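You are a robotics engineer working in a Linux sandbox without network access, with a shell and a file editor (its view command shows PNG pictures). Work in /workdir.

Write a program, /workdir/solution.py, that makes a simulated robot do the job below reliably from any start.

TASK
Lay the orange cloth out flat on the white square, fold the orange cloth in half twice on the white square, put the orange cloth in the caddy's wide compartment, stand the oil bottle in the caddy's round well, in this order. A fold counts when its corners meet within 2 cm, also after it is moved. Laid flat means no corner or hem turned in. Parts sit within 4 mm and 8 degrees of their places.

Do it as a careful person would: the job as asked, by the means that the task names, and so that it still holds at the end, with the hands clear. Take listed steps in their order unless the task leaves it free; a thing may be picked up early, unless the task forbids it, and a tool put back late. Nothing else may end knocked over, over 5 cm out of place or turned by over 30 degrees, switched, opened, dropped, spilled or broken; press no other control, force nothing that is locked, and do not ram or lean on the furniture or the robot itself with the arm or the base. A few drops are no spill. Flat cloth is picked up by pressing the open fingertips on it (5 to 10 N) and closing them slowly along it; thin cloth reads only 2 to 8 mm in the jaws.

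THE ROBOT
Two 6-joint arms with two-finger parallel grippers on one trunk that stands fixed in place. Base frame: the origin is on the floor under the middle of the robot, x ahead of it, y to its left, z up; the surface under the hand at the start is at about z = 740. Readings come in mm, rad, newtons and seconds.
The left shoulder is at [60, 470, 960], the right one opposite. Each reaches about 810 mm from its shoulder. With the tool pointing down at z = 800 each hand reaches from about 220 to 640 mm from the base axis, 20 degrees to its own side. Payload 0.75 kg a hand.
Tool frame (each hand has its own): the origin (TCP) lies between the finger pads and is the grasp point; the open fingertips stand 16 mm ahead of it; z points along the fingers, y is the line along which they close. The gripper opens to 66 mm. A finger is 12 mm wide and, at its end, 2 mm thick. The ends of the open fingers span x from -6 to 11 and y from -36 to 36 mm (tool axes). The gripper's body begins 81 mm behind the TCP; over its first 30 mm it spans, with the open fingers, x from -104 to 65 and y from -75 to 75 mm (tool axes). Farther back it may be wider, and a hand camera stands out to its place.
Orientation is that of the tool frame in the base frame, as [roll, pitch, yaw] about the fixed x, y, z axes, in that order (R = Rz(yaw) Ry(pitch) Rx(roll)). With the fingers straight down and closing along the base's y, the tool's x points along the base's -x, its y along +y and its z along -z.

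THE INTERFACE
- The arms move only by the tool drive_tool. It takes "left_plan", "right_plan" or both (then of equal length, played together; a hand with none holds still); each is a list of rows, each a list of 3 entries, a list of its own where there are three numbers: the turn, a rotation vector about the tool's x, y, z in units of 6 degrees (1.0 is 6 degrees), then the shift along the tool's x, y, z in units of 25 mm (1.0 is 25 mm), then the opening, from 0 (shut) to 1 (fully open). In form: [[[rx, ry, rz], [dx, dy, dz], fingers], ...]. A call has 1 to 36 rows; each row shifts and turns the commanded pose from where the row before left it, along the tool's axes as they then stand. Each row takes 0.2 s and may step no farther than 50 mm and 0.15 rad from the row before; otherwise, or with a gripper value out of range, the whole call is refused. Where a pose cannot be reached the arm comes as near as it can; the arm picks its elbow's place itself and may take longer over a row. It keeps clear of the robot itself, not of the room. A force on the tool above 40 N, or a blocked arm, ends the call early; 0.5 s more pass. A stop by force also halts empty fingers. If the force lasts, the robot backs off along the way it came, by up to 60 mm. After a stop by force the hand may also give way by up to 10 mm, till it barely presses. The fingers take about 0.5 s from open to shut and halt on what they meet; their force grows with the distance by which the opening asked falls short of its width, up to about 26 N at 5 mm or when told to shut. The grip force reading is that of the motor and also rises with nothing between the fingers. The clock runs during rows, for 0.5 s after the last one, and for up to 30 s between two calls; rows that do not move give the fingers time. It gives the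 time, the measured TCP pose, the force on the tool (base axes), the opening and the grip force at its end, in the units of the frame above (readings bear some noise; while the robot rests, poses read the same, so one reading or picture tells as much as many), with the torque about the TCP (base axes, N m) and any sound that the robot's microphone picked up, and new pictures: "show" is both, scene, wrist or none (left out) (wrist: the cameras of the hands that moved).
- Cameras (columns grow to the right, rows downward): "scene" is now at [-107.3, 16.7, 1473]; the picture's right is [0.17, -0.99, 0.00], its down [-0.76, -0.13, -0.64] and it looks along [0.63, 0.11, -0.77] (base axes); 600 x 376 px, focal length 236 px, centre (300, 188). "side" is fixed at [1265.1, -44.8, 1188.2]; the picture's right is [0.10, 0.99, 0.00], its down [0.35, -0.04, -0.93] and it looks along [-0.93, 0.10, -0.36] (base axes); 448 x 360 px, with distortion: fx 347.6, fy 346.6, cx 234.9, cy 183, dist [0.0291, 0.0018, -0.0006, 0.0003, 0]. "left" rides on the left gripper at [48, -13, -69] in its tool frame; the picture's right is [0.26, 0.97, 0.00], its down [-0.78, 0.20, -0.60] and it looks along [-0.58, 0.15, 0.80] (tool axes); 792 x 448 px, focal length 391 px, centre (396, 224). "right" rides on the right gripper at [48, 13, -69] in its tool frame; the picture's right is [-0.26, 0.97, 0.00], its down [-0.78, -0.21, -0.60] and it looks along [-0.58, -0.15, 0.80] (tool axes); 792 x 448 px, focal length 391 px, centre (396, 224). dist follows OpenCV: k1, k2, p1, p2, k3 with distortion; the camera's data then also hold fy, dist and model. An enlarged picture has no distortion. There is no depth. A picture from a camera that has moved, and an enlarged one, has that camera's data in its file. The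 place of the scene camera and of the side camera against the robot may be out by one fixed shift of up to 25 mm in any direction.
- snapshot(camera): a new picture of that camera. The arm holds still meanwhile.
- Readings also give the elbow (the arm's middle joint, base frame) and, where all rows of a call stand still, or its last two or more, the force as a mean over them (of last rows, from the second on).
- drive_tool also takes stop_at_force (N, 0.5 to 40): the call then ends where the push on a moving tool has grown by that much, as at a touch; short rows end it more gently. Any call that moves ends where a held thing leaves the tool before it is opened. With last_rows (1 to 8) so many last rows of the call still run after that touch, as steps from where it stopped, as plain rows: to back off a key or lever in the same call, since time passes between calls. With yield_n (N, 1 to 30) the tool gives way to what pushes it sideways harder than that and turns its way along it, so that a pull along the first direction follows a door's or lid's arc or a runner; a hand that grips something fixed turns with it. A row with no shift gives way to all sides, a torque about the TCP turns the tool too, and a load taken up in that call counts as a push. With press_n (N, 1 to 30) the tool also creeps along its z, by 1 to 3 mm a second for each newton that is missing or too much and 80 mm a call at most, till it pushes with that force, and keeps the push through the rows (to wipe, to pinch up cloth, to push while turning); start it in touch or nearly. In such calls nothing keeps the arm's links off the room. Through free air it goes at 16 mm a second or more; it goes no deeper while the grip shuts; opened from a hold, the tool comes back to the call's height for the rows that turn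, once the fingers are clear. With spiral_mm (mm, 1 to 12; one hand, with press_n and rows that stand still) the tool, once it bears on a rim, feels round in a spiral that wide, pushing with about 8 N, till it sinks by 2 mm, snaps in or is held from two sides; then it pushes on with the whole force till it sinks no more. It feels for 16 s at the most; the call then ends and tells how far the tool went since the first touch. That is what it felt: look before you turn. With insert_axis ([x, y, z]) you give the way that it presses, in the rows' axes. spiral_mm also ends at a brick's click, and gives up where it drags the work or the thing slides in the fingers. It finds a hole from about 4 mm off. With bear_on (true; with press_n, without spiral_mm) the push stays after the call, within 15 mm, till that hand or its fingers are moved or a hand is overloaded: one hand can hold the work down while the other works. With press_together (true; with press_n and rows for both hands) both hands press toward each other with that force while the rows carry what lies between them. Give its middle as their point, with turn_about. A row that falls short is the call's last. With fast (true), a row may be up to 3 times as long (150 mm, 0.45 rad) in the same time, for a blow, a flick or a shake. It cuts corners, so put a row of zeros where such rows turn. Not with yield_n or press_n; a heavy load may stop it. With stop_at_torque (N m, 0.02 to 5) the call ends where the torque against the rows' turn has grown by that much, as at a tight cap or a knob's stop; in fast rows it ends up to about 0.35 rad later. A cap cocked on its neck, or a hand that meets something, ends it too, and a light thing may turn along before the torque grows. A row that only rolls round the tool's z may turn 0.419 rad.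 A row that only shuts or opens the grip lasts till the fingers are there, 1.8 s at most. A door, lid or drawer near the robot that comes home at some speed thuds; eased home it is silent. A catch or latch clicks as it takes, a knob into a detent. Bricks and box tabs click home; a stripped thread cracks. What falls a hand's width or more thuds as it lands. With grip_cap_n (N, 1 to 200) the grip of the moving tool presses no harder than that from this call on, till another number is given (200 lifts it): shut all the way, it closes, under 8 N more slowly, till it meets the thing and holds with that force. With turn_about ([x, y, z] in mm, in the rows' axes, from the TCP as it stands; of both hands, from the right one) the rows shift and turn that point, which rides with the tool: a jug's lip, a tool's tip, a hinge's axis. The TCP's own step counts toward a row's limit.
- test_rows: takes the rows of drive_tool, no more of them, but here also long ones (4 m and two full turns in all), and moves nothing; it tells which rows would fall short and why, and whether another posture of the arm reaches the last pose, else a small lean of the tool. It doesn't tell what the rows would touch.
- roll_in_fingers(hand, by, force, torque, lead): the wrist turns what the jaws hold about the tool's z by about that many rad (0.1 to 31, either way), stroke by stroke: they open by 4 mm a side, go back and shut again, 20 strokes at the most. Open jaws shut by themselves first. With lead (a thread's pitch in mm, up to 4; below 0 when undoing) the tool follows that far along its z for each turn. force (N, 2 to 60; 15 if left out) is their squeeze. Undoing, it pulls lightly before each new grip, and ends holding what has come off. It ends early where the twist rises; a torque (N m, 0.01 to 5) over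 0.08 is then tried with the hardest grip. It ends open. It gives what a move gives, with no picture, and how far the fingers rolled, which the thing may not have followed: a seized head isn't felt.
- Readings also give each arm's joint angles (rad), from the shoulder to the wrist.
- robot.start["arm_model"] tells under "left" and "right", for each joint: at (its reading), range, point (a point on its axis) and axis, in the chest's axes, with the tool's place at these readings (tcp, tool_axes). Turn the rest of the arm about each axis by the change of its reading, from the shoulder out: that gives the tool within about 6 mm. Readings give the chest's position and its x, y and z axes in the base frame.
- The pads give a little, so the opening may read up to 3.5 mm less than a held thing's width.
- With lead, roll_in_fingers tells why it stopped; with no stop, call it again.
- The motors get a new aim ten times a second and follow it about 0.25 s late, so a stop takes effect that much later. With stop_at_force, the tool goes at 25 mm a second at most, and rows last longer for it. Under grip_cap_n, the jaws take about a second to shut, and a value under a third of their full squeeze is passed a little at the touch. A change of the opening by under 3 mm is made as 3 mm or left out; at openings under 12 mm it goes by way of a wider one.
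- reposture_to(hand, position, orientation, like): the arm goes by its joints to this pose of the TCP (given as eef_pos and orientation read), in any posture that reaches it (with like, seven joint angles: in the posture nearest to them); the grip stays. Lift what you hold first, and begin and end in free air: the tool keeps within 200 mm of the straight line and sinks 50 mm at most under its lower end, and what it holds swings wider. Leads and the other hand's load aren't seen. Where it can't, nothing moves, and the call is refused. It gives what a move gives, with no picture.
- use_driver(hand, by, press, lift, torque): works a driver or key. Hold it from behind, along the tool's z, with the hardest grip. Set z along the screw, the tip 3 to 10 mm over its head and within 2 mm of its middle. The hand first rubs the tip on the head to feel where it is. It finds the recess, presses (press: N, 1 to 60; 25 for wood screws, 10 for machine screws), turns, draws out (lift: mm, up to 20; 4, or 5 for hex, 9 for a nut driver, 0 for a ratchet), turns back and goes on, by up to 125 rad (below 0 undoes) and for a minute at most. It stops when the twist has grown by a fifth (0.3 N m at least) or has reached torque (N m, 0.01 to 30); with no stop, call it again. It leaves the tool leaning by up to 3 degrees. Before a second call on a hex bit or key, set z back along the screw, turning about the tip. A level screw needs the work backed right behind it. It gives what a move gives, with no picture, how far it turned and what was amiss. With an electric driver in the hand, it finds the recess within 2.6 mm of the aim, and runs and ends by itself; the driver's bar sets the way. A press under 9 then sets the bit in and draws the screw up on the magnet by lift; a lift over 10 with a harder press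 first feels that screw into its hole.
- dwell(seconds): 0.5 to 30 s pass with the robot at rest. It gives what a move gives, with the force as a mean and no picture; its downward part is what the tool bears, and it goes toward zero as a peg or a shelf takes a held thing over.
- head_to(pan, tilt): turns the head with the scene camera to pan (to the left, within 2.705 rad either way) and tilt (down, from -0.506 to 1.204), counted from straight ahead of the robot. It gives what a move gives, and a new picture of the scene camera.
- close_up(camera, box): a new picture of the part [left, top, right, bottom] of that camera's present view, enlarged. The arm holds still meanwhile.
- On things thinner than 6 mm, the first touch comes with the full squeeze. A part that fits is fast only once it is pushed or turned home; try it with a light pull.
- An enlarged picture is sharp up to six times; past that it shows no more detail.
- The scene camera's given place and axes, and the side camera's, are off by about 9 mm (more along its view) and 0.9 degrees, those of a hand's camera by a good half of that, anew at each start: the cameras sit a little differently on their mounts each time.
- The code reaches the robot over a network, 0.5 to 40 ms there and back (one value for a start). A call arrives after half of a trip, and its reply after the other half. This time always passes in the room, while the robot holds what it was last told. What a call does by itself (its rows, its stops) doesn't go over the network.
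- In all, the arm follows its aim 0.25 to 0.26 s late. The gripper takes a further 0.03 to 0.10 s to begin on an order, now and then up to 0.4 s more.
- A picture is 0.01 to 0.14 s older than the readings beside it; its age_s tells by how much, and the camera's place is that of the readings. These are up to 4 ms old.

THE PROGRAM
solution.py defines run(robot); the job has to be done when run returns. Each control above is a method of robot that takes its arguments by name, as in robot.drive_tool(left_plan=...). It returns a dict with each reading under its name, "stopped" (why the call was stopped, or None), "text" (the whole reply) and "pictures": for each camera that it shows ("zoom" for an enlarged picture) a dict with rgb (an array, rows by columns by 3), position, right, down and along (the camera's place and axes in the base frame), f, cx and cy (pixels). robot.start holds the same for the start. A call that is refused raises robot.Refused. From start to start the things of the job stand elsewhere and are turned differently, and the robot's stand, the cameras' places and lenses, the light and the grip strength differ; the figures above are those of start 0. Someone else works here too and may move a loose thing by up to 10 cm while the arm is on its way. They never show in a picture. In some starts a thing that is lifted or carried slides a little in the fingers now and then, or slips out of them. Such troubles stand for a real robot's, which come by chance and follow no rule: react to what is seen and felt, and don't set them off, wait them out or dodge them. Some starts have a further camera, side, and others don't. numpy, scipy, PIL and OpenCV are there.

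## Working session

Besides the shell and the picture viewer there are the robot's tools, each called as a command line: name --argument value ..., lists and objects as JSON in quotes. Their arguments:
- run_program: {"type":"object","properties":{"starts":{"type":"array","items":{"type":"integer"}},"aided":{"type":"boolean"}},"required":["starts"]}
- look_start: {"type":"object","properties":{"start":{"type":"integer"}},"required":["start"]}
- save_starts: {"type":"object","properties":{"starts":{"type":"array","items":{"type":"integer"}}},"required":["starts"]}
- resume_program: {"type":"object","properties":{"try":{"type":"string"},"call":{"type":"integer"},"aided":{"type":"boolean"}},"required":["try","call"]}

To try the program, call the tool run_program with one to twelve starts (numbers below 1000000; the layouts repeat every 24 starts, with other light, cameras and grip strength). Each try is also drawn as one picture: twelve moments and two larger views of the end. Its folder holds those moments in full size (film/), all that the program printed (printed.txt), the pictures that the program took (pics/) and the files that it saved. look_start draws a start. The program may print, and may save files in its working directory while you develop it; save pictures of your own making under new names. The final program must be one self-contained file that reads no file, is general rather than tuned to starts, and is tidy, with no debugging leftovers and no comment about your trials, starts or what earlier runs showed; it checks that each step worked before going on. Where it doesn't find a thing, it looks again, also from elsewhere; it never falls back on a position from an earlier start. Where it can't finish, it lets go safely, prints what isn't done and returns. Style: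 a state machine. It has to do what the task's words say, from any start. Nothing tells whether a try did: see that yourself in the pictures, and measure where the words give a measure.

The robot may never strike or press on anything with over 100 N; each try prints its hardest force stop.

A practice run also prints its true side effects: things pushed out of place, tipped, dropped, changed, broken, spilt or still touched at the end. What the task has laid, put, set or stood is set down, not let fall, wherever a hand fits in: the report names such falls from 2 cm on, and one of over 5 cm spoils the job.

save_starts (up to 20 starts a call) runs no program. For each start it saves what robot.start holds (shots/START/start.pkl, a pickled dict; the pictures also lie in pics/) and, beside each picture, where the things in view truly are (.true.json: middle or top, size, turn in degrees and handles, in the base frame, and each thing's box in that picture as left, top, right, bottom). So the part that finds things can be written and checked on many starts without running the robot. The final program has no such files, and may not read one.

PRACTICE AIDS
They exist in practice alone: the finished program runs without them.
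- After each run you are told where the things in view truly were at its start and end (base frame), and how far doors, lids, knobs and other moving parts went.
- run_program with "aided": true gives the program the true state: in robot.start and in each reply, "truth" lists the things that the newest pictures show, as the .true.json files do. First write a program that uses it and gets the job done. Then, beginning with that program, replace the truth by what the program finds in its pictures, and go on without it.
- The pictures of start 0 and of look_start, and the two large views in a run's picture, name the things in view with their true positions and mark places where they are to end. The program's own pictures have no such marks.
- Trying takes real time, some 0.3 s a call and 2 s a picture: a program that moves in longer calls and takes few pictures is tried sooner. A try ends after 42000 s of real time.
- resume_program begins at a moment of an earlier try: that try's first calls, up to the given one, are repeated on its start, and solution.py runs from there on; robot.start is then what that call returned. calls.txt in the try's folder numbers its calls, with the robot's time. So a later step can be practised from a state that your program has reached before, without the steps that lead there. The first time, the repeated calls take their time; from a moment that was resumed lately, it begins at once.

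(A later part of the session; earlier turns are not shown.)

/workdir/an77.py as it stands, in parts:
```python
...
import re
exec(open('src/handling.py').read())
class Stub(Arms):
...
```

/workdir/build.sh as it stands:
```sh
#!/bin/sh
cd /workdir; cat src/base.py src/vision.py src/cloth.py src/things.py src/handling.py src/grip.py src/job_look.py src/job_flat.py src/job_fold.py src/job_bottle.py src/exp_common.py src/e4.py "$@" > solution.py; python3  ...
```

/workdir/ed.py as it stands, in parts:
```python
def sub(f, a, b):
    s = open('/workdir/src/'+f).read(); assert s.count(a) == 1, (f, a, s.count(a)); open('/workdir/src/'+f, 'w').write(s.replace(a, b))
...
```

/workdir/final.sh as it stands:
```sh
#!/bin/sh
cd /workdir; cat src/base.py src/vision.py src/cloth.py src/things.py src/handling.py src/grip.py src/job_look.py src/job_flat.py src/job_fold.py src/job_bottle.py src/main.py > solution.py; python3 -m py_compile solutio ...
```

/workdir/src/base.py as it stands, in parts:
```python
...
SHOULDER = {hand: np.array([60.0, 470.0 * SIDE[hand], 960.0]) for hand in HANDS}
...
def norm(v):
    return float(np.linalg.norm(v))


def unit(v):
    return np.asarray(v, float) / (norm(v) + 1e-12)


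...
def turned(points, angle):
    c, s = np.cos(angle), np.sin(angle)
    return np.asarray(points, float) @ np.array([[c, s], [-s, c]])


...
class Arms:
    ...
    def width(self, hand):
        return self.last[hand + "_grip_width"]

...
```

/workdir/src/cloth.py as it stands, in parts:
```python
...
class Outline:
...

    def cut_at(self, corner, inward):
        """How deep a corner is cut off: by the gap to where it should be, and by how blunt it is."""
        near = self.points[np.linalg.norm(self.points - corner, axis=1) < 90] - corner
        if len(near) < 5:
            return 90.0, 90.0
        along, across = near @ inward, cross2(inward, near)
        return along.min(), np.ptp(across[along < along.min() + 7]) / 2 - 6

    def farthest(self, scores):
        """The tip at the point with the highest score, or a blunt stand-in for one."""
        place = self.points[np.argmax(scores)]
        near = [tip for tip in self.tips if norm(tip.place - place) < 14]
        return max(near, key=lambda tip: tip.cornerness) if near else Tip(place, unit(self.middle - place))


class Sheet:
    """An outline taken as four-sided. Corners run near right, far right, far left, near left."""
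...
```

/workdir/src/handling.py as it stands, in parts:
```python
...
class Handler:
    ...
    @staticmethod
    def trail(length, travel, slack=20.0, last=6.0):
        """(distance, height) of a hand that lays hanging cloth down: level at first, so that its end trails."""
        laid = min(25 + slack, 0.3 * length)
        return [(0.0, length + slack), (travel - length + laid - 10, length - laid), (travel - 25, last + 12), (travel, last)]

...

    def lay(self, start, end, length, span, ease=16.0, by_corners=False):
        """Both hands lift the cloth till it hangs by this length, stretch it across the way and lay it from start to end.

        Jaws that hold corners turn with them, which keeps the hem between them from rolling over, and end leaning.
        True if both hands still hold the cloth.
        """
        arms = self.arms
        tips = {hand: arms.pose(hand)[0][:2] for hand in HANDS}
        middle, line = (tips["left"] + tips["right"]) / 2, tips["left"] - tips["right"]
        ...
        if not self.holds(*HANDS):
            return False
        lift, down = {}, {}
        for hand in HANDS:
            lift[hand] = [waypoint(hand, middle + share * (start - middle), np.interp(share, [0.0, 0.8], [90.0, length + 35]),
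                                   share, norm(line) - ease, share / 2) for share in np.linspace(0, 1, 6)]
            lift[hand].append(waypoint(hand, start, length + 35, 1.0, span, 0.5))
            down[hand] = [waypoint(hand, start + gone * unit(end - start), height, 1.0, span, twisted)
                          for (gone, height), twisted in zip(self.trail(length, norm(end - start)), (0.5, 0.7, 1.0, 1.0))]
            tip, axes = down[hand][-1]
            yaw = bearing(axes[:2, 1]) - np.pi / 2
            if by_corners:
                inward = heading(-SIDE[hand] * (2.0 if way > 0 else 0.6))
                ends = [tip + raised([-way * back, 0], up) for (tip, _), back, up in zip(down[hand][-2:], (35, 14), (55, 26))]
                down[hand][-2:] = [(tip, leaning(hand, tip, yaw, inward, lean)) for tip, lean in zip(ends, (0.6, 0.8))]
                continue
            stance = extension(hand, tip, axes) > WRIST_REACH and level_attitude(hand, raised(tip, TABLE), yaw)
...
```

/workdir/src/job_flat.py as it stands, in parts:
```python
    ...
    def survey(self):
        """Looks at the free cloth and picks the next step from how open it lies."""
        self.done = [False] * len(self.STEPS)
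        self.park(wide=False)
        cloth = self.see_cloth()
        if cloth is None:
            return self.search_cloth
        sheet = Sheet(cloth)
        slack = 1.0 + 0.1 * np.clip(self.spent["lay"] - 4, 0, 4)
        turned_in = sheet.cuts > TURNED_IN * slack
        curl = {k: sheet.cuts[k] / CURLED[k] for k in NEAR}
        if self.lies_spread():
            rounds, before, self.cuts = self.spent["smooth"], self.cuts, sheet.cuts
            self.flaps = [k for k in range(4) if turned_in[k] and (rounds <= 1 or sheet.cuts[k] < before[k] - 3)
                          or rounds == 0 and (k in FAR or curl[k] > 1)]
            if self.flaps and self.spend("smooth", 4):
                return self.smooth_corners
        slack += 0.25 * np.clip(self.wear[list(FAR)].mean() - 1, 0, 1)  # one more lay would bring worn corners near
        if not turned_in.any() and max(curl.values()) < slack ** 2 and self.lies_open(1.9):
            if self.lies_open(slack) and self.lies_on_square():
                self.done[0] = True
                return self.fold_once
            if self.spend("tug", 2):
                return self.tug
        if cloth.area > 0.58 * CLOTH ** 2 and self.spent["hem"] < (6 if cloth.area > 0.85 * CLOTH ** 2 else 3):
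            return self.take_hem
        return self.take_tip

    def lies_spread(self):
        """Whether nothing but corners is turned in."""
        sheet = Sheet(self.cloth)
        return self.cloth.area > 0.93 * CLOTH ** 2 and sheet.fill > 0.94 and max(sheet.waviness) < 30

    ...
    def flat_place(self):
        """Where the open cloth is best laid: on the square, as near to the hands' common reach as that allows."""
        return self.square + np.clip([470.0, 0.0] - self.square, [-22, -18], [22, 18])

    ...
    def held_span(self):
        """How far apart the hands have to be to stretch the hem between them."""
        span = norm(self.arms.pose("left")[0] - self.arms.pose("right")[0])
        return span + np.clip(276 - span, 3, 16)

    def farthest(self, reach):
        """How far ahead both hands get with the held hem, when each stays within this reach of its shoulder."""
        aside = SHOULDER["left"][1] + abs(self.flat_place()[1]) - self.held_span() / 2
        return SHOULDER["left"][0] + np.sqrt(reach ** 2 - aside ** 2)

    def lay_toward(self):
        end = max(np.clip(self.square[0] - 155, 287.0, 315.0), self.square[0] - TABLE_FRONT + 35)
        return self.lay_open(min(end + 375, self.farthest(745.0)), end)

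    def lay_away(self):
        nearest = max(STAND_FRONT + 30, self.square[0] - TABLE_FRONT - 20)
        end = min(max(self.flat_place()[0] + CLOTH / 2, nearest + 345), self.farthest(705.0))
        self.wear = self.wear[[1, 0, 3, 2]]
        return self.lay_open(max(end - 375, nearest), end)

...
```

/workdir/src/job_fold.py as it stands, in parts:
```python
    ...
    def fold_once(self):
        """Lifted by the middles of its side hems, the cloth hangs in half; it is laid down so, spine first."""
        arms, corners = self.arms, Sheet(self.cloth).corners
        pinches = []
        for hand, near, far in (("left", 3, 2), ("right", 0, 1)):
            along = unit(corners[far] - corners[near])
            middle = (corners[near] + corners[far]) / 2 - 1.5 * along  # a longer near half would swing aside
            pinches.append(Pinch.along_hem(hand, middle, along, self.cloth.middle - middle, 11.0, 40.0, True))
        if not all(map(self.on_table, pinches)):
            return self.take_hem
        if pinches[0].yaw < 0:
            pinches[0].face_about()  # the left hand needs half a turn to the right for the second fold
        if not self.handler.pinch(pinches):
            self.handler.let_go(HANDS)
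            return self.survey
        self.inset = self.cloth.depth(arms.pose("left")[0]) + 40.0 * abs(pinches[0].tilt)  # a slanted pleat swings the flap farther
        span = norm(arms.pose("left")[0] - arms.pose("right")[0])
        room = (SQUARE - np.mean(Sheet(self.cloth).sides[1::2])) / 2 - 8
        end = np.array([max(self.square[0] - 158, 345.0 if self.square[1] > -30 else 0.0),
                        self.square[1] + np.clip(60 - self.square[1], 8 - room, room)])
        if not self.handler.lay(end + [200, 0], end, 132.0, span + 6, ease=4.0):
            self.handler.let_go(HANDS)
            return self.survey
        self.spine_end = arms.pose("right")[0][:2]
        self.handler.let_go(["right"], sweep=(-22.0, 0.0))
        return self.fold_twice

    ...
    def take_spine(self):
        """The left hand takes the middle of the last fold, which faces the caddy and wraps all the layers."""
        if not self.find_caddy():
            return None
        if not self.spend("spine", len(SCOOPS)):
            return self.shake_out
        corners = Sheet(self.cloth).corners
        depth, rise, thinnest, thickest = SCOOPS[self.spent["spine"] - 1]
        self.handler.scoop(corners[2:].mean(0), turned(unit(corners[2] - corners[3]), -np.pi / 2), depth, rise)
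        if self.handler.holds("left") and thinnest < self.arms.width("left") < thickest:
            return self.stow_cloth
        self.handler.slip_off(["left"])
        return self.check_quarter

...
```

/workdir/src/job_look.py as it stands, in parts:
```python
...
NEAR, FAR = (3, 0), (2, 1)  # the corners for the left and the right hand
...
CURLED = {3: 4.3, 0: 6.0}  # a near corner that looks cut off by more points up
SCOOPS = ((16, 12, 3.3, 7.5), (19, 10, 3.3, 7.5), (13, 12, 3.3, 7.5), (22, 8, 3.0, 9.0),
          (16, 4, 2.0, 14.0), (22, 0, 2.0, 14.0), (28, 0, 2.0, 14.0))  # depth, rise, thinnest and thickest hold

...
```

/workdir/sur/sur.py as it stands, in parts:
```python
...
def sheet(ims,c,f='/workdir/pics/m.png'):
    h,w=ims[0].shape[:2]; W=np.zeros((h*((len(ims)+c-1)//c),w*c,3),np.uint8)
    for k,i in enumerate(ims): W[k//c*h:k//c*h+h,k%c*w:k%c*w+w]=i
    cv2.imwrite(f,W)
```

```bash
cd /workdir && cat ed.py src/r44.py src/r28.py src/exp_common.py src/e4.py
```

```text
def sub(f, a, b):
    s = open('/workdir/src/'+f).read(); assert s.count(a) == 1, (f, a, s.count(a)); open('/workdir/src/'+f, 'w').write(s.replace(a, b))
def cut(f, a, b, new=''):
    s = open('/workdir/src/'+f).read(); i = s.index(a); j = s.index(b, i) if b else len(s); open('/workdir/src/'+f, 'w').write(s[:i] + new + s[j:])
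class Exp5(Exp):
    def look_beside(self, place):
        v = super().look_beside(place); self.keep('corner_w0', v, None, self.t); print('   SEEN', corner_spread(v, place, Sheet(self.cloth).yaw)); return v
    def check_quarter(self):
        return Dev.check_quarter(self)
    def check_stowed(self):
        s = super().check_stowed(); A = self.arms
        if self.done[2] and self.t:
            K = TC(self)[:, :2].mean(0)
            for n, (back, h, tilt) in enumerate(((46, 55, -0.08),)):
                tip = raised(K - [0, back], TABLE + h)
                A.move({'left': [(raised(tip, TABLE + 190), attitude(np.pi / 2, tilt), FULL_OPEN)] * (n == 0) + [(tip, attitude(np.pi / 2, tilt))]}); A.rest(['left'], show='wrist')
                self.keep(f'caddy_w{n}', self.eyes.close_up('left', self.eyes.wrist('left'), raised(rectangle(K + [-7, 12], (110, 120)), TABLE)), None, self.t)
        return s
def run(robot):
    J = begin(robot, Exp5); A = J.arms; state = J.survey if getattr(robot, "flat", False) else J.take_tip
    while state and (A.last['time_s'] < 440 or J.done[0]):
        state = step(J, state)
    print('END', state, A.last['time_s'], J.done)
def rel(J, tag):
    if not J.t or not hasattr(J, 'ids'): return
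    C = TC(J); print('REL', tag, {n: (C[k] - C[J.ids['Br']]).round().astype(int).tolist() for n, k in J.ids.items() if n != 'Br'}, 'max', int(max(norm(C[i] - C[j]) for i in range(4) for j in range(i))))
class Exp(Dev):
    def fold_once(self):
        C = TC(self); r = np.argsort(C[:, 1])[:2]; l = np.argsort(C[:, 1])[2:]; r = r[np.argsort(C[r, 0])]; l = l[np.argsort(C[l, 0])]
        self.ids = dict(Br=r[0], Tr=r[1], Tl=l[1], Bl=l[0]); return super().fold_once()
    def spread(self):
        super().spread(); rel(self, self.tag)
    def fold_twice(self):
        self.tag = 'check_half'; return super().fold_twice()
    def check_quarter(self):
        s = super().check_quarter()
        if self.cloth is not None:
            sh = Sheet(self.cloth); self.zoom('quarter_z', sh.middle, (200, 230))
        return s
def run(robot):
    J = begin(robot, Exp); A = J.arms; state = J.survey if getattr(robot, "flat", False) else J.take_tip
    while state and (A.last['time_s'] < 400 or J.done[0]):
        state = step(J, state)
    print('END', state, A.last['time_s'], J.done)

import time, pickle, builtins
_LOG = open('log.txt', 'w')
def print(*a):
    builtins.print(*a, file=_LOG, flush=True)
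T0 = time.time()
np.set_printoptions(precision=1, suppress=True, linewidth=200)
def log(A, tag):
    s = f"{tag:10s} t={A.last['time_s']:.1f} real={time.time()-T0:.0f}"
    for h in HANDS:
        s += f" | {h[0]} aim{A.aim[h][0]} got{A.read(h)[0]} F{A.force(h)} w{A.width(h)}"
    print(s)
def truth(r, name='orange cloth'):
    for t in r.get('truth') or []:
        if t['name'] == name: return t
def proj(c, P):
    d = np.asarray(P, float) - c['position']
    return np.stack([c['cx'] + c['f'] * (d @ c['right']) / (d @ c['along']), c['cy'] + c['f'] * (d @ c['down']) / (d @ c['along'])], -1)
def zoom(robot, name, cam, P, r):
    uv = proj(cam, P); k = cam['f'] * r / ((np.asarray(P) - cam['position']) @ cam['along'])
    H, W = cam['rgb'].shape[:2]
    rep = robot.close_up(camera=name, box=[int(max(0, uv[0] - k)), int(max(0, uv[1] - k)), int(min(W, uv[0] + k)), int(min(H, uv[1] + k))])
    t = truth(rep)
    if t: print('   cloth', t.get('own_corners'), t.get('lies_open'), t.get('top_z'), {k: v for k, v in t.items() if k not in ('own_corners','lies_open','top_z','name','corners')})
    return rep

import inspect
def chain(n=2):
    names = [f.function for f in inspect.stack(0)[2:9] if f.function not in ('move', 'play', 'rest', 'step', 'run', '<dictcomp>', 'wrapped_put')]
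    return '<'.join(names[:n])
class Dev(Job):
    n = 0; tag = ''; t = None; dS = np.zeros(2)
    def __init__(self, robot):
        super().__init__(robot); A = self.arms; H = self.handler; play = A.play; put = H.put_down
        def logged(tracks, **k):
            ok = play(tracks, **k); who = chain()
            if not who.startswith(('park', 'shots', 'step_aside', 'let_go')) or not ok:
                print(f"  {who:24s}{'' if ok else ' CUT'} t={A.last['time_s']:.1f}" + ''.join(f" | {h[0]} {A.pose(h)[0]} lag{A.miss(h)} F{np.round(A.last[h + '_contact_force']).astype(int)} w{A.width(h)}" for h in tracks))
            return ok
        def wrapped_put(*a, **k):
            self.hang(); return put(*a, **k)
        pinch = H.pinch
        def logged_pinch(ps, **k):
            C = TC(self) if self.t else None
            print('  PINCH', [(p.hand[0], p.middle.round().tolist(), 'yaw %.2f tilt %.2f askew %.2f op %d' % (p.yaw, p.tilt, p.askew, p.opening), C is not None and int(np.linalg.norm(C[:, :2] - (p.middle - p.line * (p.opening / 2 - 2)), axis=1).min())) for p in ps])
            return pinch(ps, **k)
        A.play, H.put_down, H.pinch = logged, wrapped_put, logged_pinch
    def hang(self):
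        A = self.arms; hs = [h for h in HANDS if h in self.handler.held]
        if not hs: return
        P = np.mean([A.pose(h)[0] for h in hs], 0); z = P[2]
        v = self.eyes.scene(np.vstack([raised(rectangle(P, (240, 380)), TABLE), raised(rectangle(P, (60, 380)), z + 30)]))
        self.t = truth(self.robot.seen); self.keep('hang', v, None, self.t)
        if self.t: print('   hand->corners', {h: np.linalg.norm(TC(self) - A.pose(h)[0], axis=1).round().astype(int).tolist() for h in hs})
    def see_cloth(self):
        o = super().see_cloth(); self.t = truth(self.robot.seen)
        self.keep(self.tag, self.view, o, self.t)
        if o is not None and (o.area > .7 * 9e4 or self.tag.startswith('check')):
            s = Sheet(o); print('   sheet sides', s.sides, 'fill %.3f' % s.fill, 'gaps', s.gaps, 'cuts', s.cuts, 'wav', np.array(s.waviness), 'yaw %.2f' % s.yaw, 'mid', s.middle - self.square)
        if self.t and self.tag.startswith('check'): self.spread()
        return o
    def spread(self):
        C = TC(self); print('   SPREAD', self.tag, sorted(int(norm(C[i] - C[j])) for i in range(4) for j in range(i)))
    def see_caddy(self):
        v = super().see_caddy(); self.keep('caddy_' + self.tag, v, None, truth(self.robot.seen))
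        if self.well is not None: print('   well', self.well - self.square, 'yaw %.2f' % self.caddy_yaw, 'covered', len(covered_floor(v, self.well, self.caddy_yaw)))
        return v
    def watch_grip(self):
        ok = super().watch_grip(); v = self.eyes.wrist('left'); g = self.grip; foot = g.foot(*self.arms.pose('left')); b = truth(self.arms.last, 'oil bottle')
        print('   GRIP foot', foot, ok, 'changed', g.offset - g.first[0], 'swing %.2f' % (g.tilt - g.first[1]), 'well_error', g.well_error, b and {k: b[k] for k in b if k in ('top', 'middle', 'centre')}); self.keep('grip', v, None, None); return ok
    def check_stowed(self):
        s = super().check_stowed(); self.look_caddy(); return s
    def look_caddy(self):
        M = self.well - WELL_TO_COMPARTMENT * heading(self.caddy_yaw)
        v = self.eyes.scene(raised(rectangle(M, (280, 300)), 760)); self.t = truth(self.robot.seen); self.keep('stowed', v, None, self.t); self.spread()
    def keep(self, tag, v, o, t):
        self.n += 1
        print('LOOK', self.n, tag, 'area %.2f' % (o.area / 9e4) if o else None, t and np.array(t['own_corners']).astype(int).tolist(), t and (t['lies_open'], t['top_z']), 'real %d' % (time.time() - T0))
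        pickle.dump(dict(rgb=v.rgb.astype(np.uint8), position=v.position, right=v.axes[:, 0], down=v.axes[:, 1], along=v.axes[:, 2], f=v.f, cx=v.centre[0] + .5, cy=v.centre[1] + .5, square=self.square, truth=t, hands={h: (*self.arms.pose(h), self.arms.width(h)) for h in HANDS}, dS=self.dS, well=self.well, caddy_yaw=self.caddy_yaw), open(f'v{self.n:02d}_{tag}.pkl', 'wb'))
        im = np.ascontiguousarray(v.rgb.astype(np.uint8)[..., ::-1])
        if o:
            cv2.polylines(im, [v.project(raised(o.points, 741.5)).round().astype(np.int32)], True, (255, 0, 0), 1)
            for p in o.tips:
                u = v.project(raised(p.place, 741.5)).astype(int); cv2.putText(im, '%d/%.1f' % (np.degrees(p.angle), p.cornerness), tuple(u), 0, .4, (0, 90, 0), 1)
        if t:
            for k, c in enumerate(t['own_corners']):
                cv2.circle(im, tuple(v.project(np.array(c) + np.r_[self.dS, 0]).astype(int)), 3, (0, 0, 255), -1)
        cv2.imwrite(f'a{self.n:02d}_{tag}.jpg', im)
    def zoom(self, tag, P, r):
        v = self.eyes.scene(raised(rectangle(P, r), TABLE)); self.keep(tag, v, None, self.t)
    def wrist_view(self, tag, hand):
        self.arms.rest([hand], show='wrist'); self.keep(tag, self.eyes.wrist(hand), None, self.t)

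class Spy:
    def __init__(self, robot):
        self.r = robot; self.start = robot.start; self.Refused = robot.Refused; self.seen = robot.start; self.calls = 0
    def __getattr__(self, name):
        def call(**k):
            r = getattr(self.r, name)(**k); self.calls += 1
            if name == 'close_up' or r.get('pictures'): self.seen = r
            if r.get('stopped') or 'out of reach' in r['text']: print('  STOP', name, r.get('stopped'), [l for l in r['text'].split('\n') if 'out of reach' in l])
            for l in r['text'].split('\n'):
                if 'sound' in l or 'hear' in l or 'microphone' in l: print('  SOUND', l)
            return r
        return call

def begin(robot, cls=Dev):
    J = cls(Spy(robot)); A = J.arms; state = J.find_square
    while state == J.find_square: state = step(J, state)
    S = J.square; t = truth(robot.start, 'white square')
    J.dS = S - np.array(t['top'][:2]) if t else np.zeros(2); print('dS', J.dS)
    print('STATE', dict(square=S.tolist(), dS=J.dS.tolist(), offsets={h: A.offsets[h].round(5).tolist() for h in HANDS}, mount={h: J.eyes.mount[h].round(5).tolist() for h in HANDS}, pos=J.eyes.whole.position.tolist(), axes=J.eyes.whole.axes.tolist()))
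    J.var = int(round(robot.start['left_eef_pos'][0] * 10))
    return J

def TC(J): return np.array(J.t['own_corners']) + np.r_[J.dS, 0]
def step(J, state):
    J.tag = state.__name__; print('##', J.tag, J.arms.last['time_s'], 'call', J.robot.calls); return state()

def restore(robot, st, cls=Dev):
    J = cls(Spy(robot)); A = J.arms
    J.square, J.dS = np.array(st['square']), np.array(st['dS'])
    for h in HANDS:
        A.offsets[h] = np.array(st['offsets'][h]); J.eyes.mount[h] = np.array(st['mount'][h]); A.aims[h] = A.pose(h)
    J.eyes.whole = View(robot.snapshot(camera='scene')['pictures']['scene']).placed(np.array(st['pos']), np.array(st['axes']))
    J.var = 0
    return J
```

```bash
cd /workdir && python3 - <<'E'
from ed import *
sub('cloth.py','''    def cut_at(self, corner, inward):''','''    def hem_end(self, corner, other):
        """A corner by the nearest bit of the hem that runs across to the other one: what stands up looks farther away."""
        along = unit(other - corner)
        ahead = turned(along, -np.sign(along[1]) * np.pi / 2)
        run, beside = (self.points - corner) @ along, (self.points - corner) @ ahead
        close = (run > 5) & (run < 25) & (np.abs(beside) < 25)
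        return corner + ahead * np.percentile(beside[close], 12) if close.any() else corner

    def cut_at(self, corner, inward):''')
sub('job_fold.py','''        arms, corners = self.arms, Sheet(self.cloth).corners
        pinches = []''','''        arms, sheet = self.arms, Sheet(self.cloth)
        corners = [self.cloth.hem_end(corner, other) for corner, other in zip(sheet.corners, sheet.corners[::-1])]
        pinches = []''')
sub('job_fold.py','''(corners[near] + corners[far]) / 2 - 1.5 * along  # a longer near half would swing aside''','''(corners[near] + corners[far]) / 2''')
sub('job_fold.py','''np.mean(Sheet(self.cloth).sides[1::2])) / 2 - 8''','''np.mean(sheet.sides[1::2])) / 2 - 8''')
sub('job_fold.py','''        if not self.handler.lay(end + [200, 0], end, 132.0, span + 6, ease=4.0):''','''        start = np.array([np.clip(self.farthest(720.0, end[1]), end[0] + 200, end[0] + 300), end[1]])
        if not self.handler.lay(start, end, np.mean(sheet.sides[::2]) / 2 - 15, span + 6, ease=4.0, slack=11.0):''')
sub('job_flat.py','''    def farthest(self, reach):
        """How far ahead both hands get with the held hem, when each stays within this reach of its shoulder."""
        aside = SHOULDER["left"][1] + abs(self.flat_place()[1]) - self.held_span() / 2''','''    def farthest(self, reach, y):
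        """How far ahead both hands get with the held cloth's middle at y, each within this reach of its shoulder."""
        aside = SHOULDER["left"][1] + abs(y) - self.held_span() / 2''')
sub('job_flat.py','self.farthest(745.0)','self.farthest(745.0, self.flat_place()[1])')
sub('job_flat.py','self.farthest(705.0)','self.farthest(705.0, self.flat_place()[1])')
sub('handling.py','ease=16.0, by_corners=False):','ease=16.0, slack=20.0, by_corners=False):')
sub('handling.py','self.trail(length, norm(end - start)), (0.5','self.trail(length, norm(end - start), slack), (0.5')
sub('handling.py','def trail(length, travel, slack=20.0, last=6.0):','def trail(length, travel, slack, last=6.0):')
sub('job_look.py','''SCOOPS = ((16, 12, 3.3, 7.5), (19, 10, 3.3, 7.5), (13, 12, 3.3, 7.5), (22, 8, 3.0, 9.0),
          (16, 4, 2.0, 14.0), (22, 0, 2.0, 14.0), (28, 0, 2.0, 14.0))  # depth, rise, thinnest and thickest hold''','''SCOOPS = ((19, 10, 4.2), (17, 11, 4.2), (22, 8, 4.2), (19, 6, 4.2), (22, 3, 3.4), (22, 0, 2.0), (28, 0, 2.0))  # depth, rise, least hold''')
sub('job_fold.py','depth, rise, thinnest, thickest = SCOOPS','depth, rise, thinnest = SCOOPS')
sub('job_fold.py','thinnest < self.arms.width("left") < thickest:','self.arms.width("left") > thinnest:')
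E
grep -n "survey" -A32 src/job_flat.py | sed -n 1,5p; cat an79.py; cat seq.sh; cat an72.py
```

```text
4:    def survey(self):
5-        """Looks at the free cloth and picks the next step from how open it lies."""
6-        self.done = [False] * len(self.STEPS)
7-        self.park(wide=False)
8-        cloth = self.see_cloth()
# stow effect vs scoop width
import re,glob,sys,numpy as np
rows=[]
for r in sys.argv[1:]:
  for D in sorted(glob.glob(f'runs/{r}_start*/')):
    L=open(D+'log.txt').read(); i=L.rfind('## stow_cloth')
    if i<0 or 'REL check_stowed' not in L[i:]: continue
    g=lambda s:{k:np.array(v) for k,v in eval(s).items()}
    a=re.findall(r'REL check_quarter (\{.*?\}) max (\d+)',L[:i])[-1]; b=re.search(r'REL check_stowed (\{.*?\}) max (\d+)',L[i:]).groups()
    w=float([l for l in L[:i].split('\n') if l.startswith('  ') and '| l [' in l and 'scoop' in l][-1].split('w')[-1]); w2=[l.split(' w')[-1] for l in L[i:].split('\n') if l.startswith(('  stow','  put_down'))][:2]
    j=L[:i].rfind('## pat_c'); n=L[j:i].count('## take_spine'); A,B=g(a[0]),g(b[0])
    rows.append((w,'%s/%s n%d w%.1f>%s %s>%s'%(r,D[14:-1],n,w,w2[-1],a[1],b[1]),' '.join('%s(%d,%d)>(%d,%d,%d)'%(k,*A[k][:2],*B[k]) for k in A)))
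for r in sorted(rows): print(*r[1:])
#!/bin/sh
cd /workdir; for k in $(ls runs | grep ^$1 | sed "s/$1_start//" | sort -n); do echo -n "$k: "; grep '^##\|SEEN\|SPREAD\|^END\|STOP.*limit' runs/$1_start$k/log.txt | awk '/^##/{printf "%s@%d ", $2, $3} /SPREAD/{$1="";$2=""; gsub(/ /,""); printf "%s ", $0} /SEEN/{printf "SEEN%d ", $2} /STOP/{printf "FORCE "} /^END/{printf "END"}' | sed 's/take_//g; s/find_square@[0-9]* //; s/survey@[0-9]* //g; s/_corners//g; s/fold_twice@[0-9]* half\[[0-9,]*\]//g; s/pat_corner@[0-9]* pat_corner\[[0-9,]*\]//g; s/lay_toward@[0-9]*/TOW/g; s/lay_away@[0-9]*/AWAY/g; s/tail@[0-9]*/t/g; s/check_//g'; echo; tail -n 2 runs/$1_start$k/printed.txt | cut -c1-200; done
# an72.py RUNS: strip error vs quarter spread
import re,glob,sys,numpy as np
rows=[]
for r in sys.argv[1:]:
    for D in sorted(glob.glob(f'runs/{r}_start*/')):
        L=open(D+'log.txt').read()
        for m in re.finditer(r'## fold_once (\S+) call (\d+)',L):
            post=L[m.end():]; nx=post.find('## fold_once'); post=post[:nx] if nx>0 else post
            h=re.search(r'REL check_half (\{.*?\})',post); q=re.search(r'REL check_quarter (\{.*?\}) max (\d+)',post)
            if not h or not q: continue
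            h=eval(h.group(1)); Q=eval(q.group(1)); R=np.array(h['Tr']); Lf=np.array(h['Tl'])-h['Bl']; s=re.search(r'REL check_stowed .*? max (\d+)',post)
            rows.append((max(np.linalg.norm(R[:2]),np.linalg.norm(Lf[:2])),f'{r}/{D[14:-1]}:{m.group(2)}',R,Lf,Q,int(q.group(2)),s and s.group(1)))
rows.sort(key=lambda r:r[0])
for e,n,R,Lf,Q,q,s in rows: print('%2d %-11s R%-13s L%-13s q%3d s%-4s'%(e,n,R,Lf,q,s), ' '.join(k+str(v).replace(' ','') for k,v in Q.items()) if q>20 else '')
```

```bash
cd /workdir && python3 - <<'E'
from ed import *
sub('job_flat.py','''        if self.lies_spread():
            rounds''','''        final = self.wear[list(NEAR)].sum() <= self.wear[list(FAR)].sum() or self.spent["lay"] > 2
        if self.lies_spread():
            rounds''')
sub('job_flat.py','or rounds == 0 and (k in FAR or curl[k] > 1)]','or rounds == 0 and final and (k in FAR or curl[k] > 1)]')
sub('job_flat.py','if not turned_in.any() and max(curl','if final and not turned_in.any() and max(curl')
E
./build.sh src/r28.py src/r44.py && (timeout 250 python3 sur/mock.py 3 flat; grep '^##\|END' sur/out3/log.txt | tr '\n' ' ' | cut -c1-1500)
```

```text
done 3 447.39999999998696 202
## find_square 0 call 2 ## survey 1.9 call 4 ## smooth_corners 3.800000000000001 call 7 ## survey 10.0 call 11 ## fold_once 11.699999999999996 call 14 ## fold_twice 27.699999999999953 call 23 ## pat_corner 38.80000000000002 call 28 ## check_quarter 53.00000000000018 call 36 ## check_corners 53.00000000000018 call 38 ## take_spine 59.50000000000025 call 42 ## check_quarter 70.90000000000036 call 49 ## check_corners 74.6000000000004 call 52 ## take_spine 81.10000000000048 call 56 ## check_quarter 92.5000000000006 call 63 ## check_corners 96.20000000000064 call 66 ## take_spine 102.70000000000071 call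 70 ## check_quarter 114.10000000000083 call 77 ## check_corners 118.00000000000088 call 80 ## take_spine 124.50000000000095 call 84 ## check_quarter 135.70000000000073 call 91 ## check_corners 139.60000000000053 call 94 ## take_spine 146.10000000000025 call 98 ## check_quarter 157.49999999999977 call 105 ## check_corners 161.39999999999958 call 108 ## take_spine 167.8999999999993 call 112 ## check_quarter 179.29999999999882 call 119 ## check_corners 183.19999999999862 call 122 ## take_spine 189.69999999999834 call 126 ## check_quarter 201.09999999999786 call 133 ## check_corners 204.99999999999767 call 136 ## shake_out 211.49999999999739 call 140 ## take_tail 226.79999999999671 call 150 ## drop_anchor 226.79999999999671 call 152 ## take_tip 228.69999999999663 call 153 ## take_tail 246.49999999999585 call 164 ## drop_anchor 246.49999999999585 call 166 ## take_tip 248.39999999999577 
```

run_program --starts '[72,73,74,75,76,77,78,79,80,81,82,83]' --aided true

```text
start 72: the program ran to its end; ended at 360 s after 229 calls; force stops 0; side effects: none; picture: runs/064_start72/film.png
truly, at the start (base frame, mm): orange cloth middle [434.0, -340.0, 761.0], its own corners [[487.0, -353.0, 741.0], [456.0, -250.0, 741.0], [454.0, -362.0, 773.0], [384.0, -446.0, 742.0]], 22% lying open; white square top [450.0, 60.0, 740.0], turned -90.0 degrees; caddy's wide compartment top [425.0, 390.0, 746.0], turned -90.0 degrees; brown oil bottle middle [402.0, 564.0, 797.0], turned -81.0 degrees; wooden care caddy middle [450.0, 390.0, 760.0], turned -90.0 degrees
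truly, at the end (base frame, mm): orange cloth middle [417.0, 391.0, 750.0], its own corners [[489.0, 319.0, 752.0], [487.0, 316.0, 753.0], [490.0, 317.0, 753.0], [487.0, 322.0, 747.0]], 25% lying open; white square top [450.0, 60.0, 740.0], turned -90.0 degrees; caddy's wide compartment top [425.0, 390.0, 746.0], turned -90.0 degrees; brown oil bottle middle [553.0, 389.0, 803.0], turned -106.0 degrees; wooden care caddy middle [450.0, 390.0, 760.0], turned -90.0 degrees

start 73: the program ran to its end; ended at 293 s after 184 calls; force stops 0; side effects: none; picture: runs/064_start73/film.png
truly, at the start (base frame, mm): orange cloth middle [444.0, -402.0, 762.0], its own corners [[485.0, -389.0, 741.0], [419.0, -309.0, 741.0], [492.0, -358.0, 742.0], [392.0, -520.0, 743.0]], 21% lying open; white square top [500.0, 10.0, 740.0], turned -90.0 degrees; caddy's wide compartment top [475.0, 340.0, 746.0], turned -90.0 degrees; brown oil bottle middle [453.0, 483.0, 797.0], turned -90.0 degrees; wooden care caddy middle [500.0, 340.0, 760.0], turned -90.0 degrees
truly, at the end (base frame, mm): orange cloth middle [471.0, 352.0, 750.0], its own corners [[541.0, 274.0, 748.0], [541.0, 276.0, 754.0], [541.0, 275.0, 747.0], [541.0, 289.0, 749.0]], 25% lying open; white square top [500.0, 10.0, 740.0], turned -90.0 degrees; caddy's wide compartment top [475.0, 340.0, 746.0], turned -90.0 degrees; brown oil bottle middle [602.0, 340.0, 803.0], turned -105.0 degrees

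start 74: the program ran to its end; ended at 338 s after 211 calls; force stops 0; side effects: none; picture: runs/064_start74/film.png
truly, at the start (base frame, mm): orange cloth middle [557.0, -337.0, 762.0], its own corners [[597.0, -345.0, 741.0], [550.0, -238.0, 741.0], [620.0, -320.0, 768.0], [531.0, -443.0, 741.0]], 19% lying open; white square top [550.0, 60.0, 740.0], turned -90.0 degrees; caddy's wide compartment top [525.0, 390.0, 746.0], turned -90.0 degrees; brown oil bottle middle [515.0, 556.0, 797.0], turned -88.0 degrees; wooden care caddy middle [550.0, 390.0, 760.0], turned -90.0 degrees
truly, at the end (base frame, mm): orange cloth middle [520.0, 402.0, 750.0], its own corners [[590.0, 327.0, 747.0], [590.0, 326.0, 749.0], [588.0, 322.0, 754.0], [589.0, 328.0, 757.0]], 26% lying open; white square top [550.0, 60.0, 740.0], turned -90.0 degrees; caddy's wide compartment top [525.0, 390.0, 746.0], turned -90.0 degrees; brown oil bottle middle [652.0, 391.0, 803.0], turned -109.0 degrees

start 75: the program ran to its end; ended at 420 s after 273 calls; force stops 0; side effects: none; picture: runs/064_start75/film.png
truly, at the start (base frame, mm): orange cloth middle [542.0, -361.0, 761.0], its own corners [[589.0, -368.0, 741.0], [554.0, -260.0, 742.0], [608.0, -356.0, 768.0], [467.0, -448.0, 741.0]], 19% lying open; white square top [500.0, 10.0, 740.0], turned -90.0 degrees; caddy's wide compartment top [475.0, 340.0, 746.0], turned -90.0 degrees; brown oil bottle middle [486.0, 499.0, 797.0], turned -95.0 degrees; wooden care caddy middle [500.0, 340.0, 760.0], turned -90.0 degrees
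truly, at the end (base frame, mm): orange cloth middle [473.0, 343.0, 750.0], its own corners [[548.0, 270.0, 752.0], [552.0, 281.0, 756.0], [553.0, 280.0, 758.0], [547.0, 272.0, 750.0]], 26% lying open; white square top [500.0, 10.0, 740.0], turned -90.0 degrees; caddy's wide compartment top [475.0, 340.0, 746.0], turned -90.0 degrees; brown oil bottle middle [603.0, 340.0, 803.0], turned -114.0 degrees

start 76: the program ran to its end; ended at 272 s after 171 calls; force stops 0; side effects: none; picture: runs/064_start76/film.png
truly, at the start (base frame, mm): orange cloth middle [479.0, -332.0, 763.0], its own corners [[532.0, -323.0, 741.0], [464.0, -260.0, 741.0], [529.0, -320.0, 780.0], [444.0, -459.0, 741.0]], 20% lying open; white square top [450.0, 10.0, 740.0], turned -90.0 degrees; caddy's wide compartment top [425.0, 340.0, 746.0], turned -90.0 degrees; brown oil bottle middle [432.0, 479.0, 797.0], turned -87.0 degrees; wooden care caddy middle [450.0, 340.0, 760.0], turned -90.0 degrees
truly, at the end (base frame, mm): orange cloth middle [422.0, 338.0, 750.0], its own corners [[500.0, 272.0, 749.0], [503.0, 285.0, 758.0], [494.0, 259.0, 760.0], [501.0, 272.0, 751.0]], 27% lying open; white square top [450.0, 10.0, 740.0], turned -90.0 degrees; caddy's wide compartment top [425.0, 340.0, 746.0], turned -90.0 degrees; brown oil bottle middle [552.0, 342.0, 803.0], turned -103.0 degrees; wooden care caddy middle [450.0, 340.0, 760.0], turned -90.0 degrees

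start 77: the program ran to its end; ended at 317 s after 204 calls; force stops 0; side effects: none; picture: runs/064_start77/film.png
truly, at the start (base frame, mm): orange cloth middle [518.0, -290.0, 761.0], its own corners [[554.0, -300.0, 741.0], [523.0, -195.0, 744.0], [572.0, -290.0, 769.0], [472.0, -413.0, 741.0]], 21% lying open; white square top [500.0, 110.0, 740.0], turned -90.0 degrees; caddy's wide compartment top [475.0, 440.0, 746.0], turned -90.0 degrees; brown oil bottle middle [514.0, 602.0, 797.0], turned -68.0 degrees; wooden care caddy middle [500.0, 440.0, 760.0], turned -90.0 degrees
truly, at the end (base frame, mm): orange cloth middle [474.0, 453.0, 750.0], its own corners [[552.0, 386.0, 747.0], [549.0, 388.0, 752.0], [551.0, 381.0, 750.0], [553.0, 387.0, 749.0]], 27% lying open; white square top [500.0, 110.0, 740.0], turned -90.0 degrees; caddy's wide compartment top [476.0, 440.0, 746.0], turned -90.0 degrees; brown oil bottle middle [604.0, 439.0, 803.0], turned -88.0 degrees; wooden care caddy middle [501.0, 440.0, 760.0], turned -90.0 degrees

start 78: the program ran to its end; ended at 274 s after 175 calls; force stops 0; side effects: none; picture: runs/064_start78/film.png
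truly, at the start (base frame, mm): orange cloth middle [511.0, -379.0, 759.0], its own corners [[560.0, -370.0, 741.0], [484.0, -304.0, 741.0], [477.0, -313.0, 806.0], [458.0, -516.0, 741.0]], 25% lying open; white square top [500.0, 10.0, 740.0], turned -90.0 degrees; caddy's wide compartment top [475.0, 340.0, 746.0], turned -90.0 degrees; brown oil bottle middle [506.0, 508.0, 797.0], turned -90.0 degrees; wooden care caddy middle [500.0, 340.0, 760.0], turned -90.0 degrees
truly, at the end (base frame, mm): orange cloth middle [468.0, 355.0, 750.0], its own corners [[543.0, 282.0, 749.0], [546.0, 291.0, 750.0], [548.0, 290.0, 760.0], [543.0, 289.0, 747.0]], 25% lying open; white square top [500.0, 10.0, 740.0], turned -90.0 degrees; caddy's wide compartment top [475.0, 340.0, 746.0], turned -90.0 degrees; brown oil bottle middle [602.0, 339.0, 803.0], turned -109.0 degrees

start 79: the program ran to its end; ended at 259 s after 164 calls; force stops 0; side effects: none; picture: runs/064_start79/film.png
truly, at the start (base frame, mm): orange cloth middle [457.0, -335.0, 760.0], its own corners [[511.0, -348.0, 741.0], [453.0, -252.0, 742.0], [395.0, -275.0, 799.0], [393.0, -444.0, 741.0]], 25% lying open; white square top [450.0, 60.0, 740.0], turned -90.0 degrees; caddy's wide compartment top [425.0, 390.0, 746.0], turned -90.0 degrees; brown oil bottle middle [419.0, 572.0, 797.0], turned -117.0 degrees; wooden care caddy middle [450.0, 390.0, 760.0], turned -90.0 degrees
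truly, at the end (base frame, mm): orange cloth middle [418.0, 387.0, 750.0], its own corners [[489.0, 312.0, 759.0], [476.0, 321.0, 750.0], [488.0, 310.0, 749.0], [487.0, 314.0, 747.0]], 26% lying open; white square top [450.0, 60.0, 740.0], turned -90.0 degrees; caddy's wide compartment top [425.0, 390.0, 746.0], turned -90.0 degrees; brown oil bottle middle [552.0, 391.0, 803.0], turned -142.0 degrees; wooden care caddy middle [450.0, 390.0, 760.0], turned -90.0 degrees

start 80: the program ran to its end; ended at 526 s after 329 calls; force stops 0; side effects: none; picture: runs/064_start80/film.png
truly, at the start (base frame, mm): orange cloth middle [425.0, -413.0, 761.0], its own corners [[472.0, -408.0, 741.0], [423.0, -323.0, 741.0], [482.0, -367.0, 764.0], [349.0, -493.0, 742.0]], 20% lying open; white square top [400.0, 10.0, 740.0], turned -90.0 degrees; caddy's wide compartment top [375.0, 340.0, 746.0], turned -90.0 degrees; brown oil bottle middle [348.0, 506.0, 797.0], turned -120.0 degrees; wooden care caddy middle [400.0, 340.0, 760.0], turned -90.0 degrees
truly, at the end (base frame, mm): orange cloth middle [375.0, 348.0, 751.0], its own corners [[442.0, 348.0, 760.0], [434.0, 265.0, 759.0], [446.0, 274.0, 758.0], [444.0, 275.0, 753.0]], 27% lying open; white square top [400.0, 10.0, 740.0], turned -90.0 degrees; caddy's wide compartment top [374.0, 340.0, 746.0], turned -90.0 degrees; brown oil bottle middle [501.0, 341.0, 803.0], turned -143.0 degrees; wooden care caddy middle [399.0, 340.0, 760.0], turned -90.0 degrees

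start 81: the program ran to its end; ended at 338 s after 216 calls; force stops 0; side effects: none; picture: runs/064_start81/film.png
truly, at the start (base frame, mm): orange cloth middle [476.0, -311.0, 761.0], its own corners [[512.0, -328.0, 741.0], [482.0, -206.0, 742.0], [535.0, -262.0, 770.0], [392.0, -409.0, 741.0]], 21% lying open; white square top [550.0, 60.0, 740.0], turned -90.0 degrees; caddy's wide compartment top [525.0, 390.0, 746.0], turned -90.0 degrees; brown oil bottle middle [563.0, 564.0, 797.0], turned -68.0 degrees
truly, at the end (base frame, mm): orange cloth middle [518.0, 409.0, 750.0], its own corners [[584.0, 328.0, 757.0], [585.0, 332.0, 758.0], [587.0, 336.0, 747.0], [586.0, 336.0, 749.0]], 26% lying open; white square top [550.0, 60.0, 740.0], turned -90.0 degrees; caddy's wide compartment top [524.0, 390.0, 746.0], turned -90.0 degrees; brown oil bottle middle [652.0, 390.0, 803.0], turned -86.0 degrees

start 82: the program ran to its end; ended at 441 s after 284 calls; force stops 0; side effects: ck cloth is still touched; picture: runs/064_start82/film.png
truly, at the start (base frame, mm): orange cloth middle [535.0, -362.0, 762.0], its own corners [[576.0, -358.0, 741.0], [517.0, -273.0, 741.0], [608.0, -326.0, 783.0], [471.0, -487.0, 741.0]], 22% lying open; white square top [600.0, 10.0, 740.0], turned -90.0 degrees; caddy's wide compartment top [575.0, 340.0, 746.0], turned -90.0 degrees; brown oil bottle middle [597.0, 520.0, 797.0], turned -93.0 degrees; wooden care caddy middle [600.0, 340.0, 760.0], turned -90.0 degrees
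truly, at the end (base frame, mm): orange cloth middle [609.0, 9.0, 747.0], its own corners [[491.0, -22.0, 741.0], [660.0, -171.0, 748.0], [505.0, 29.0, 741.0], [675.0, 168.0, 741.0]], 50% lying open; white square top [600.0, 10.0, 740.0], turned -90.0 degrees; caddy's wide compartment top [575.0, 340.0, 746.0], turned -90.0 degrees; brown oil bottle middle [597.0, 520.0, 797.0], turned -93.0 degrees; wooden care caddy middle [600.0, 340.0, 760.0], turned -90.0 degrees; unit legs leaflet middle [637.0, 70.0, 558.0], turned -90.0 degrees; cutlery insert leaflet middle [831.0, 70.0, 558.0], turned -90.0 degrees

start 83: the program ran to its end; ended at 313 s after 194 calls; force stops 0; side effects: none; picture: runs/064_start83/film.png
truly, at the start (base frame, mm): orange cloth middle [501.0, -407.0, 759.0], its own corners [[553.0, -402.0, 741.0], [499.0, -300.0, 741.0], [449.0, -411.0, 776.0], [480.0, -518.0, 741.0]], 26% lying open; white square top [500.0, -90.0, 740.0], turned -90.0 degrees; caddy's wide compartment top [475.0, 240.0, 746.0], turned -90.0 degrees; brown oil bottle middle [464.0, 424.0, 797.0], turned -123.0 degrees; wooden care caddy middle [500.0, 240.0, 760.0], turned -90.0 degrees
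truly, at the end (base frame, mm): orange cloth middle [472.0, 240.0, 750.0], its own corners [[547.0, 166.0, 747.0], [547.0, 165.0, 748.0], [530.0, 155.0, 753.0], [539.0, 169.0, 753.0]], 28% lying open; white square top [500.0, -90.0, 740.0], turned -90.0 degrees; caddy's wide compartment top [475.0, 241.0, 746.0], turned -90.0 degrees; brown oil bottle middle [603.0, 241.0, 803.0], turned -139.0 degrees
```

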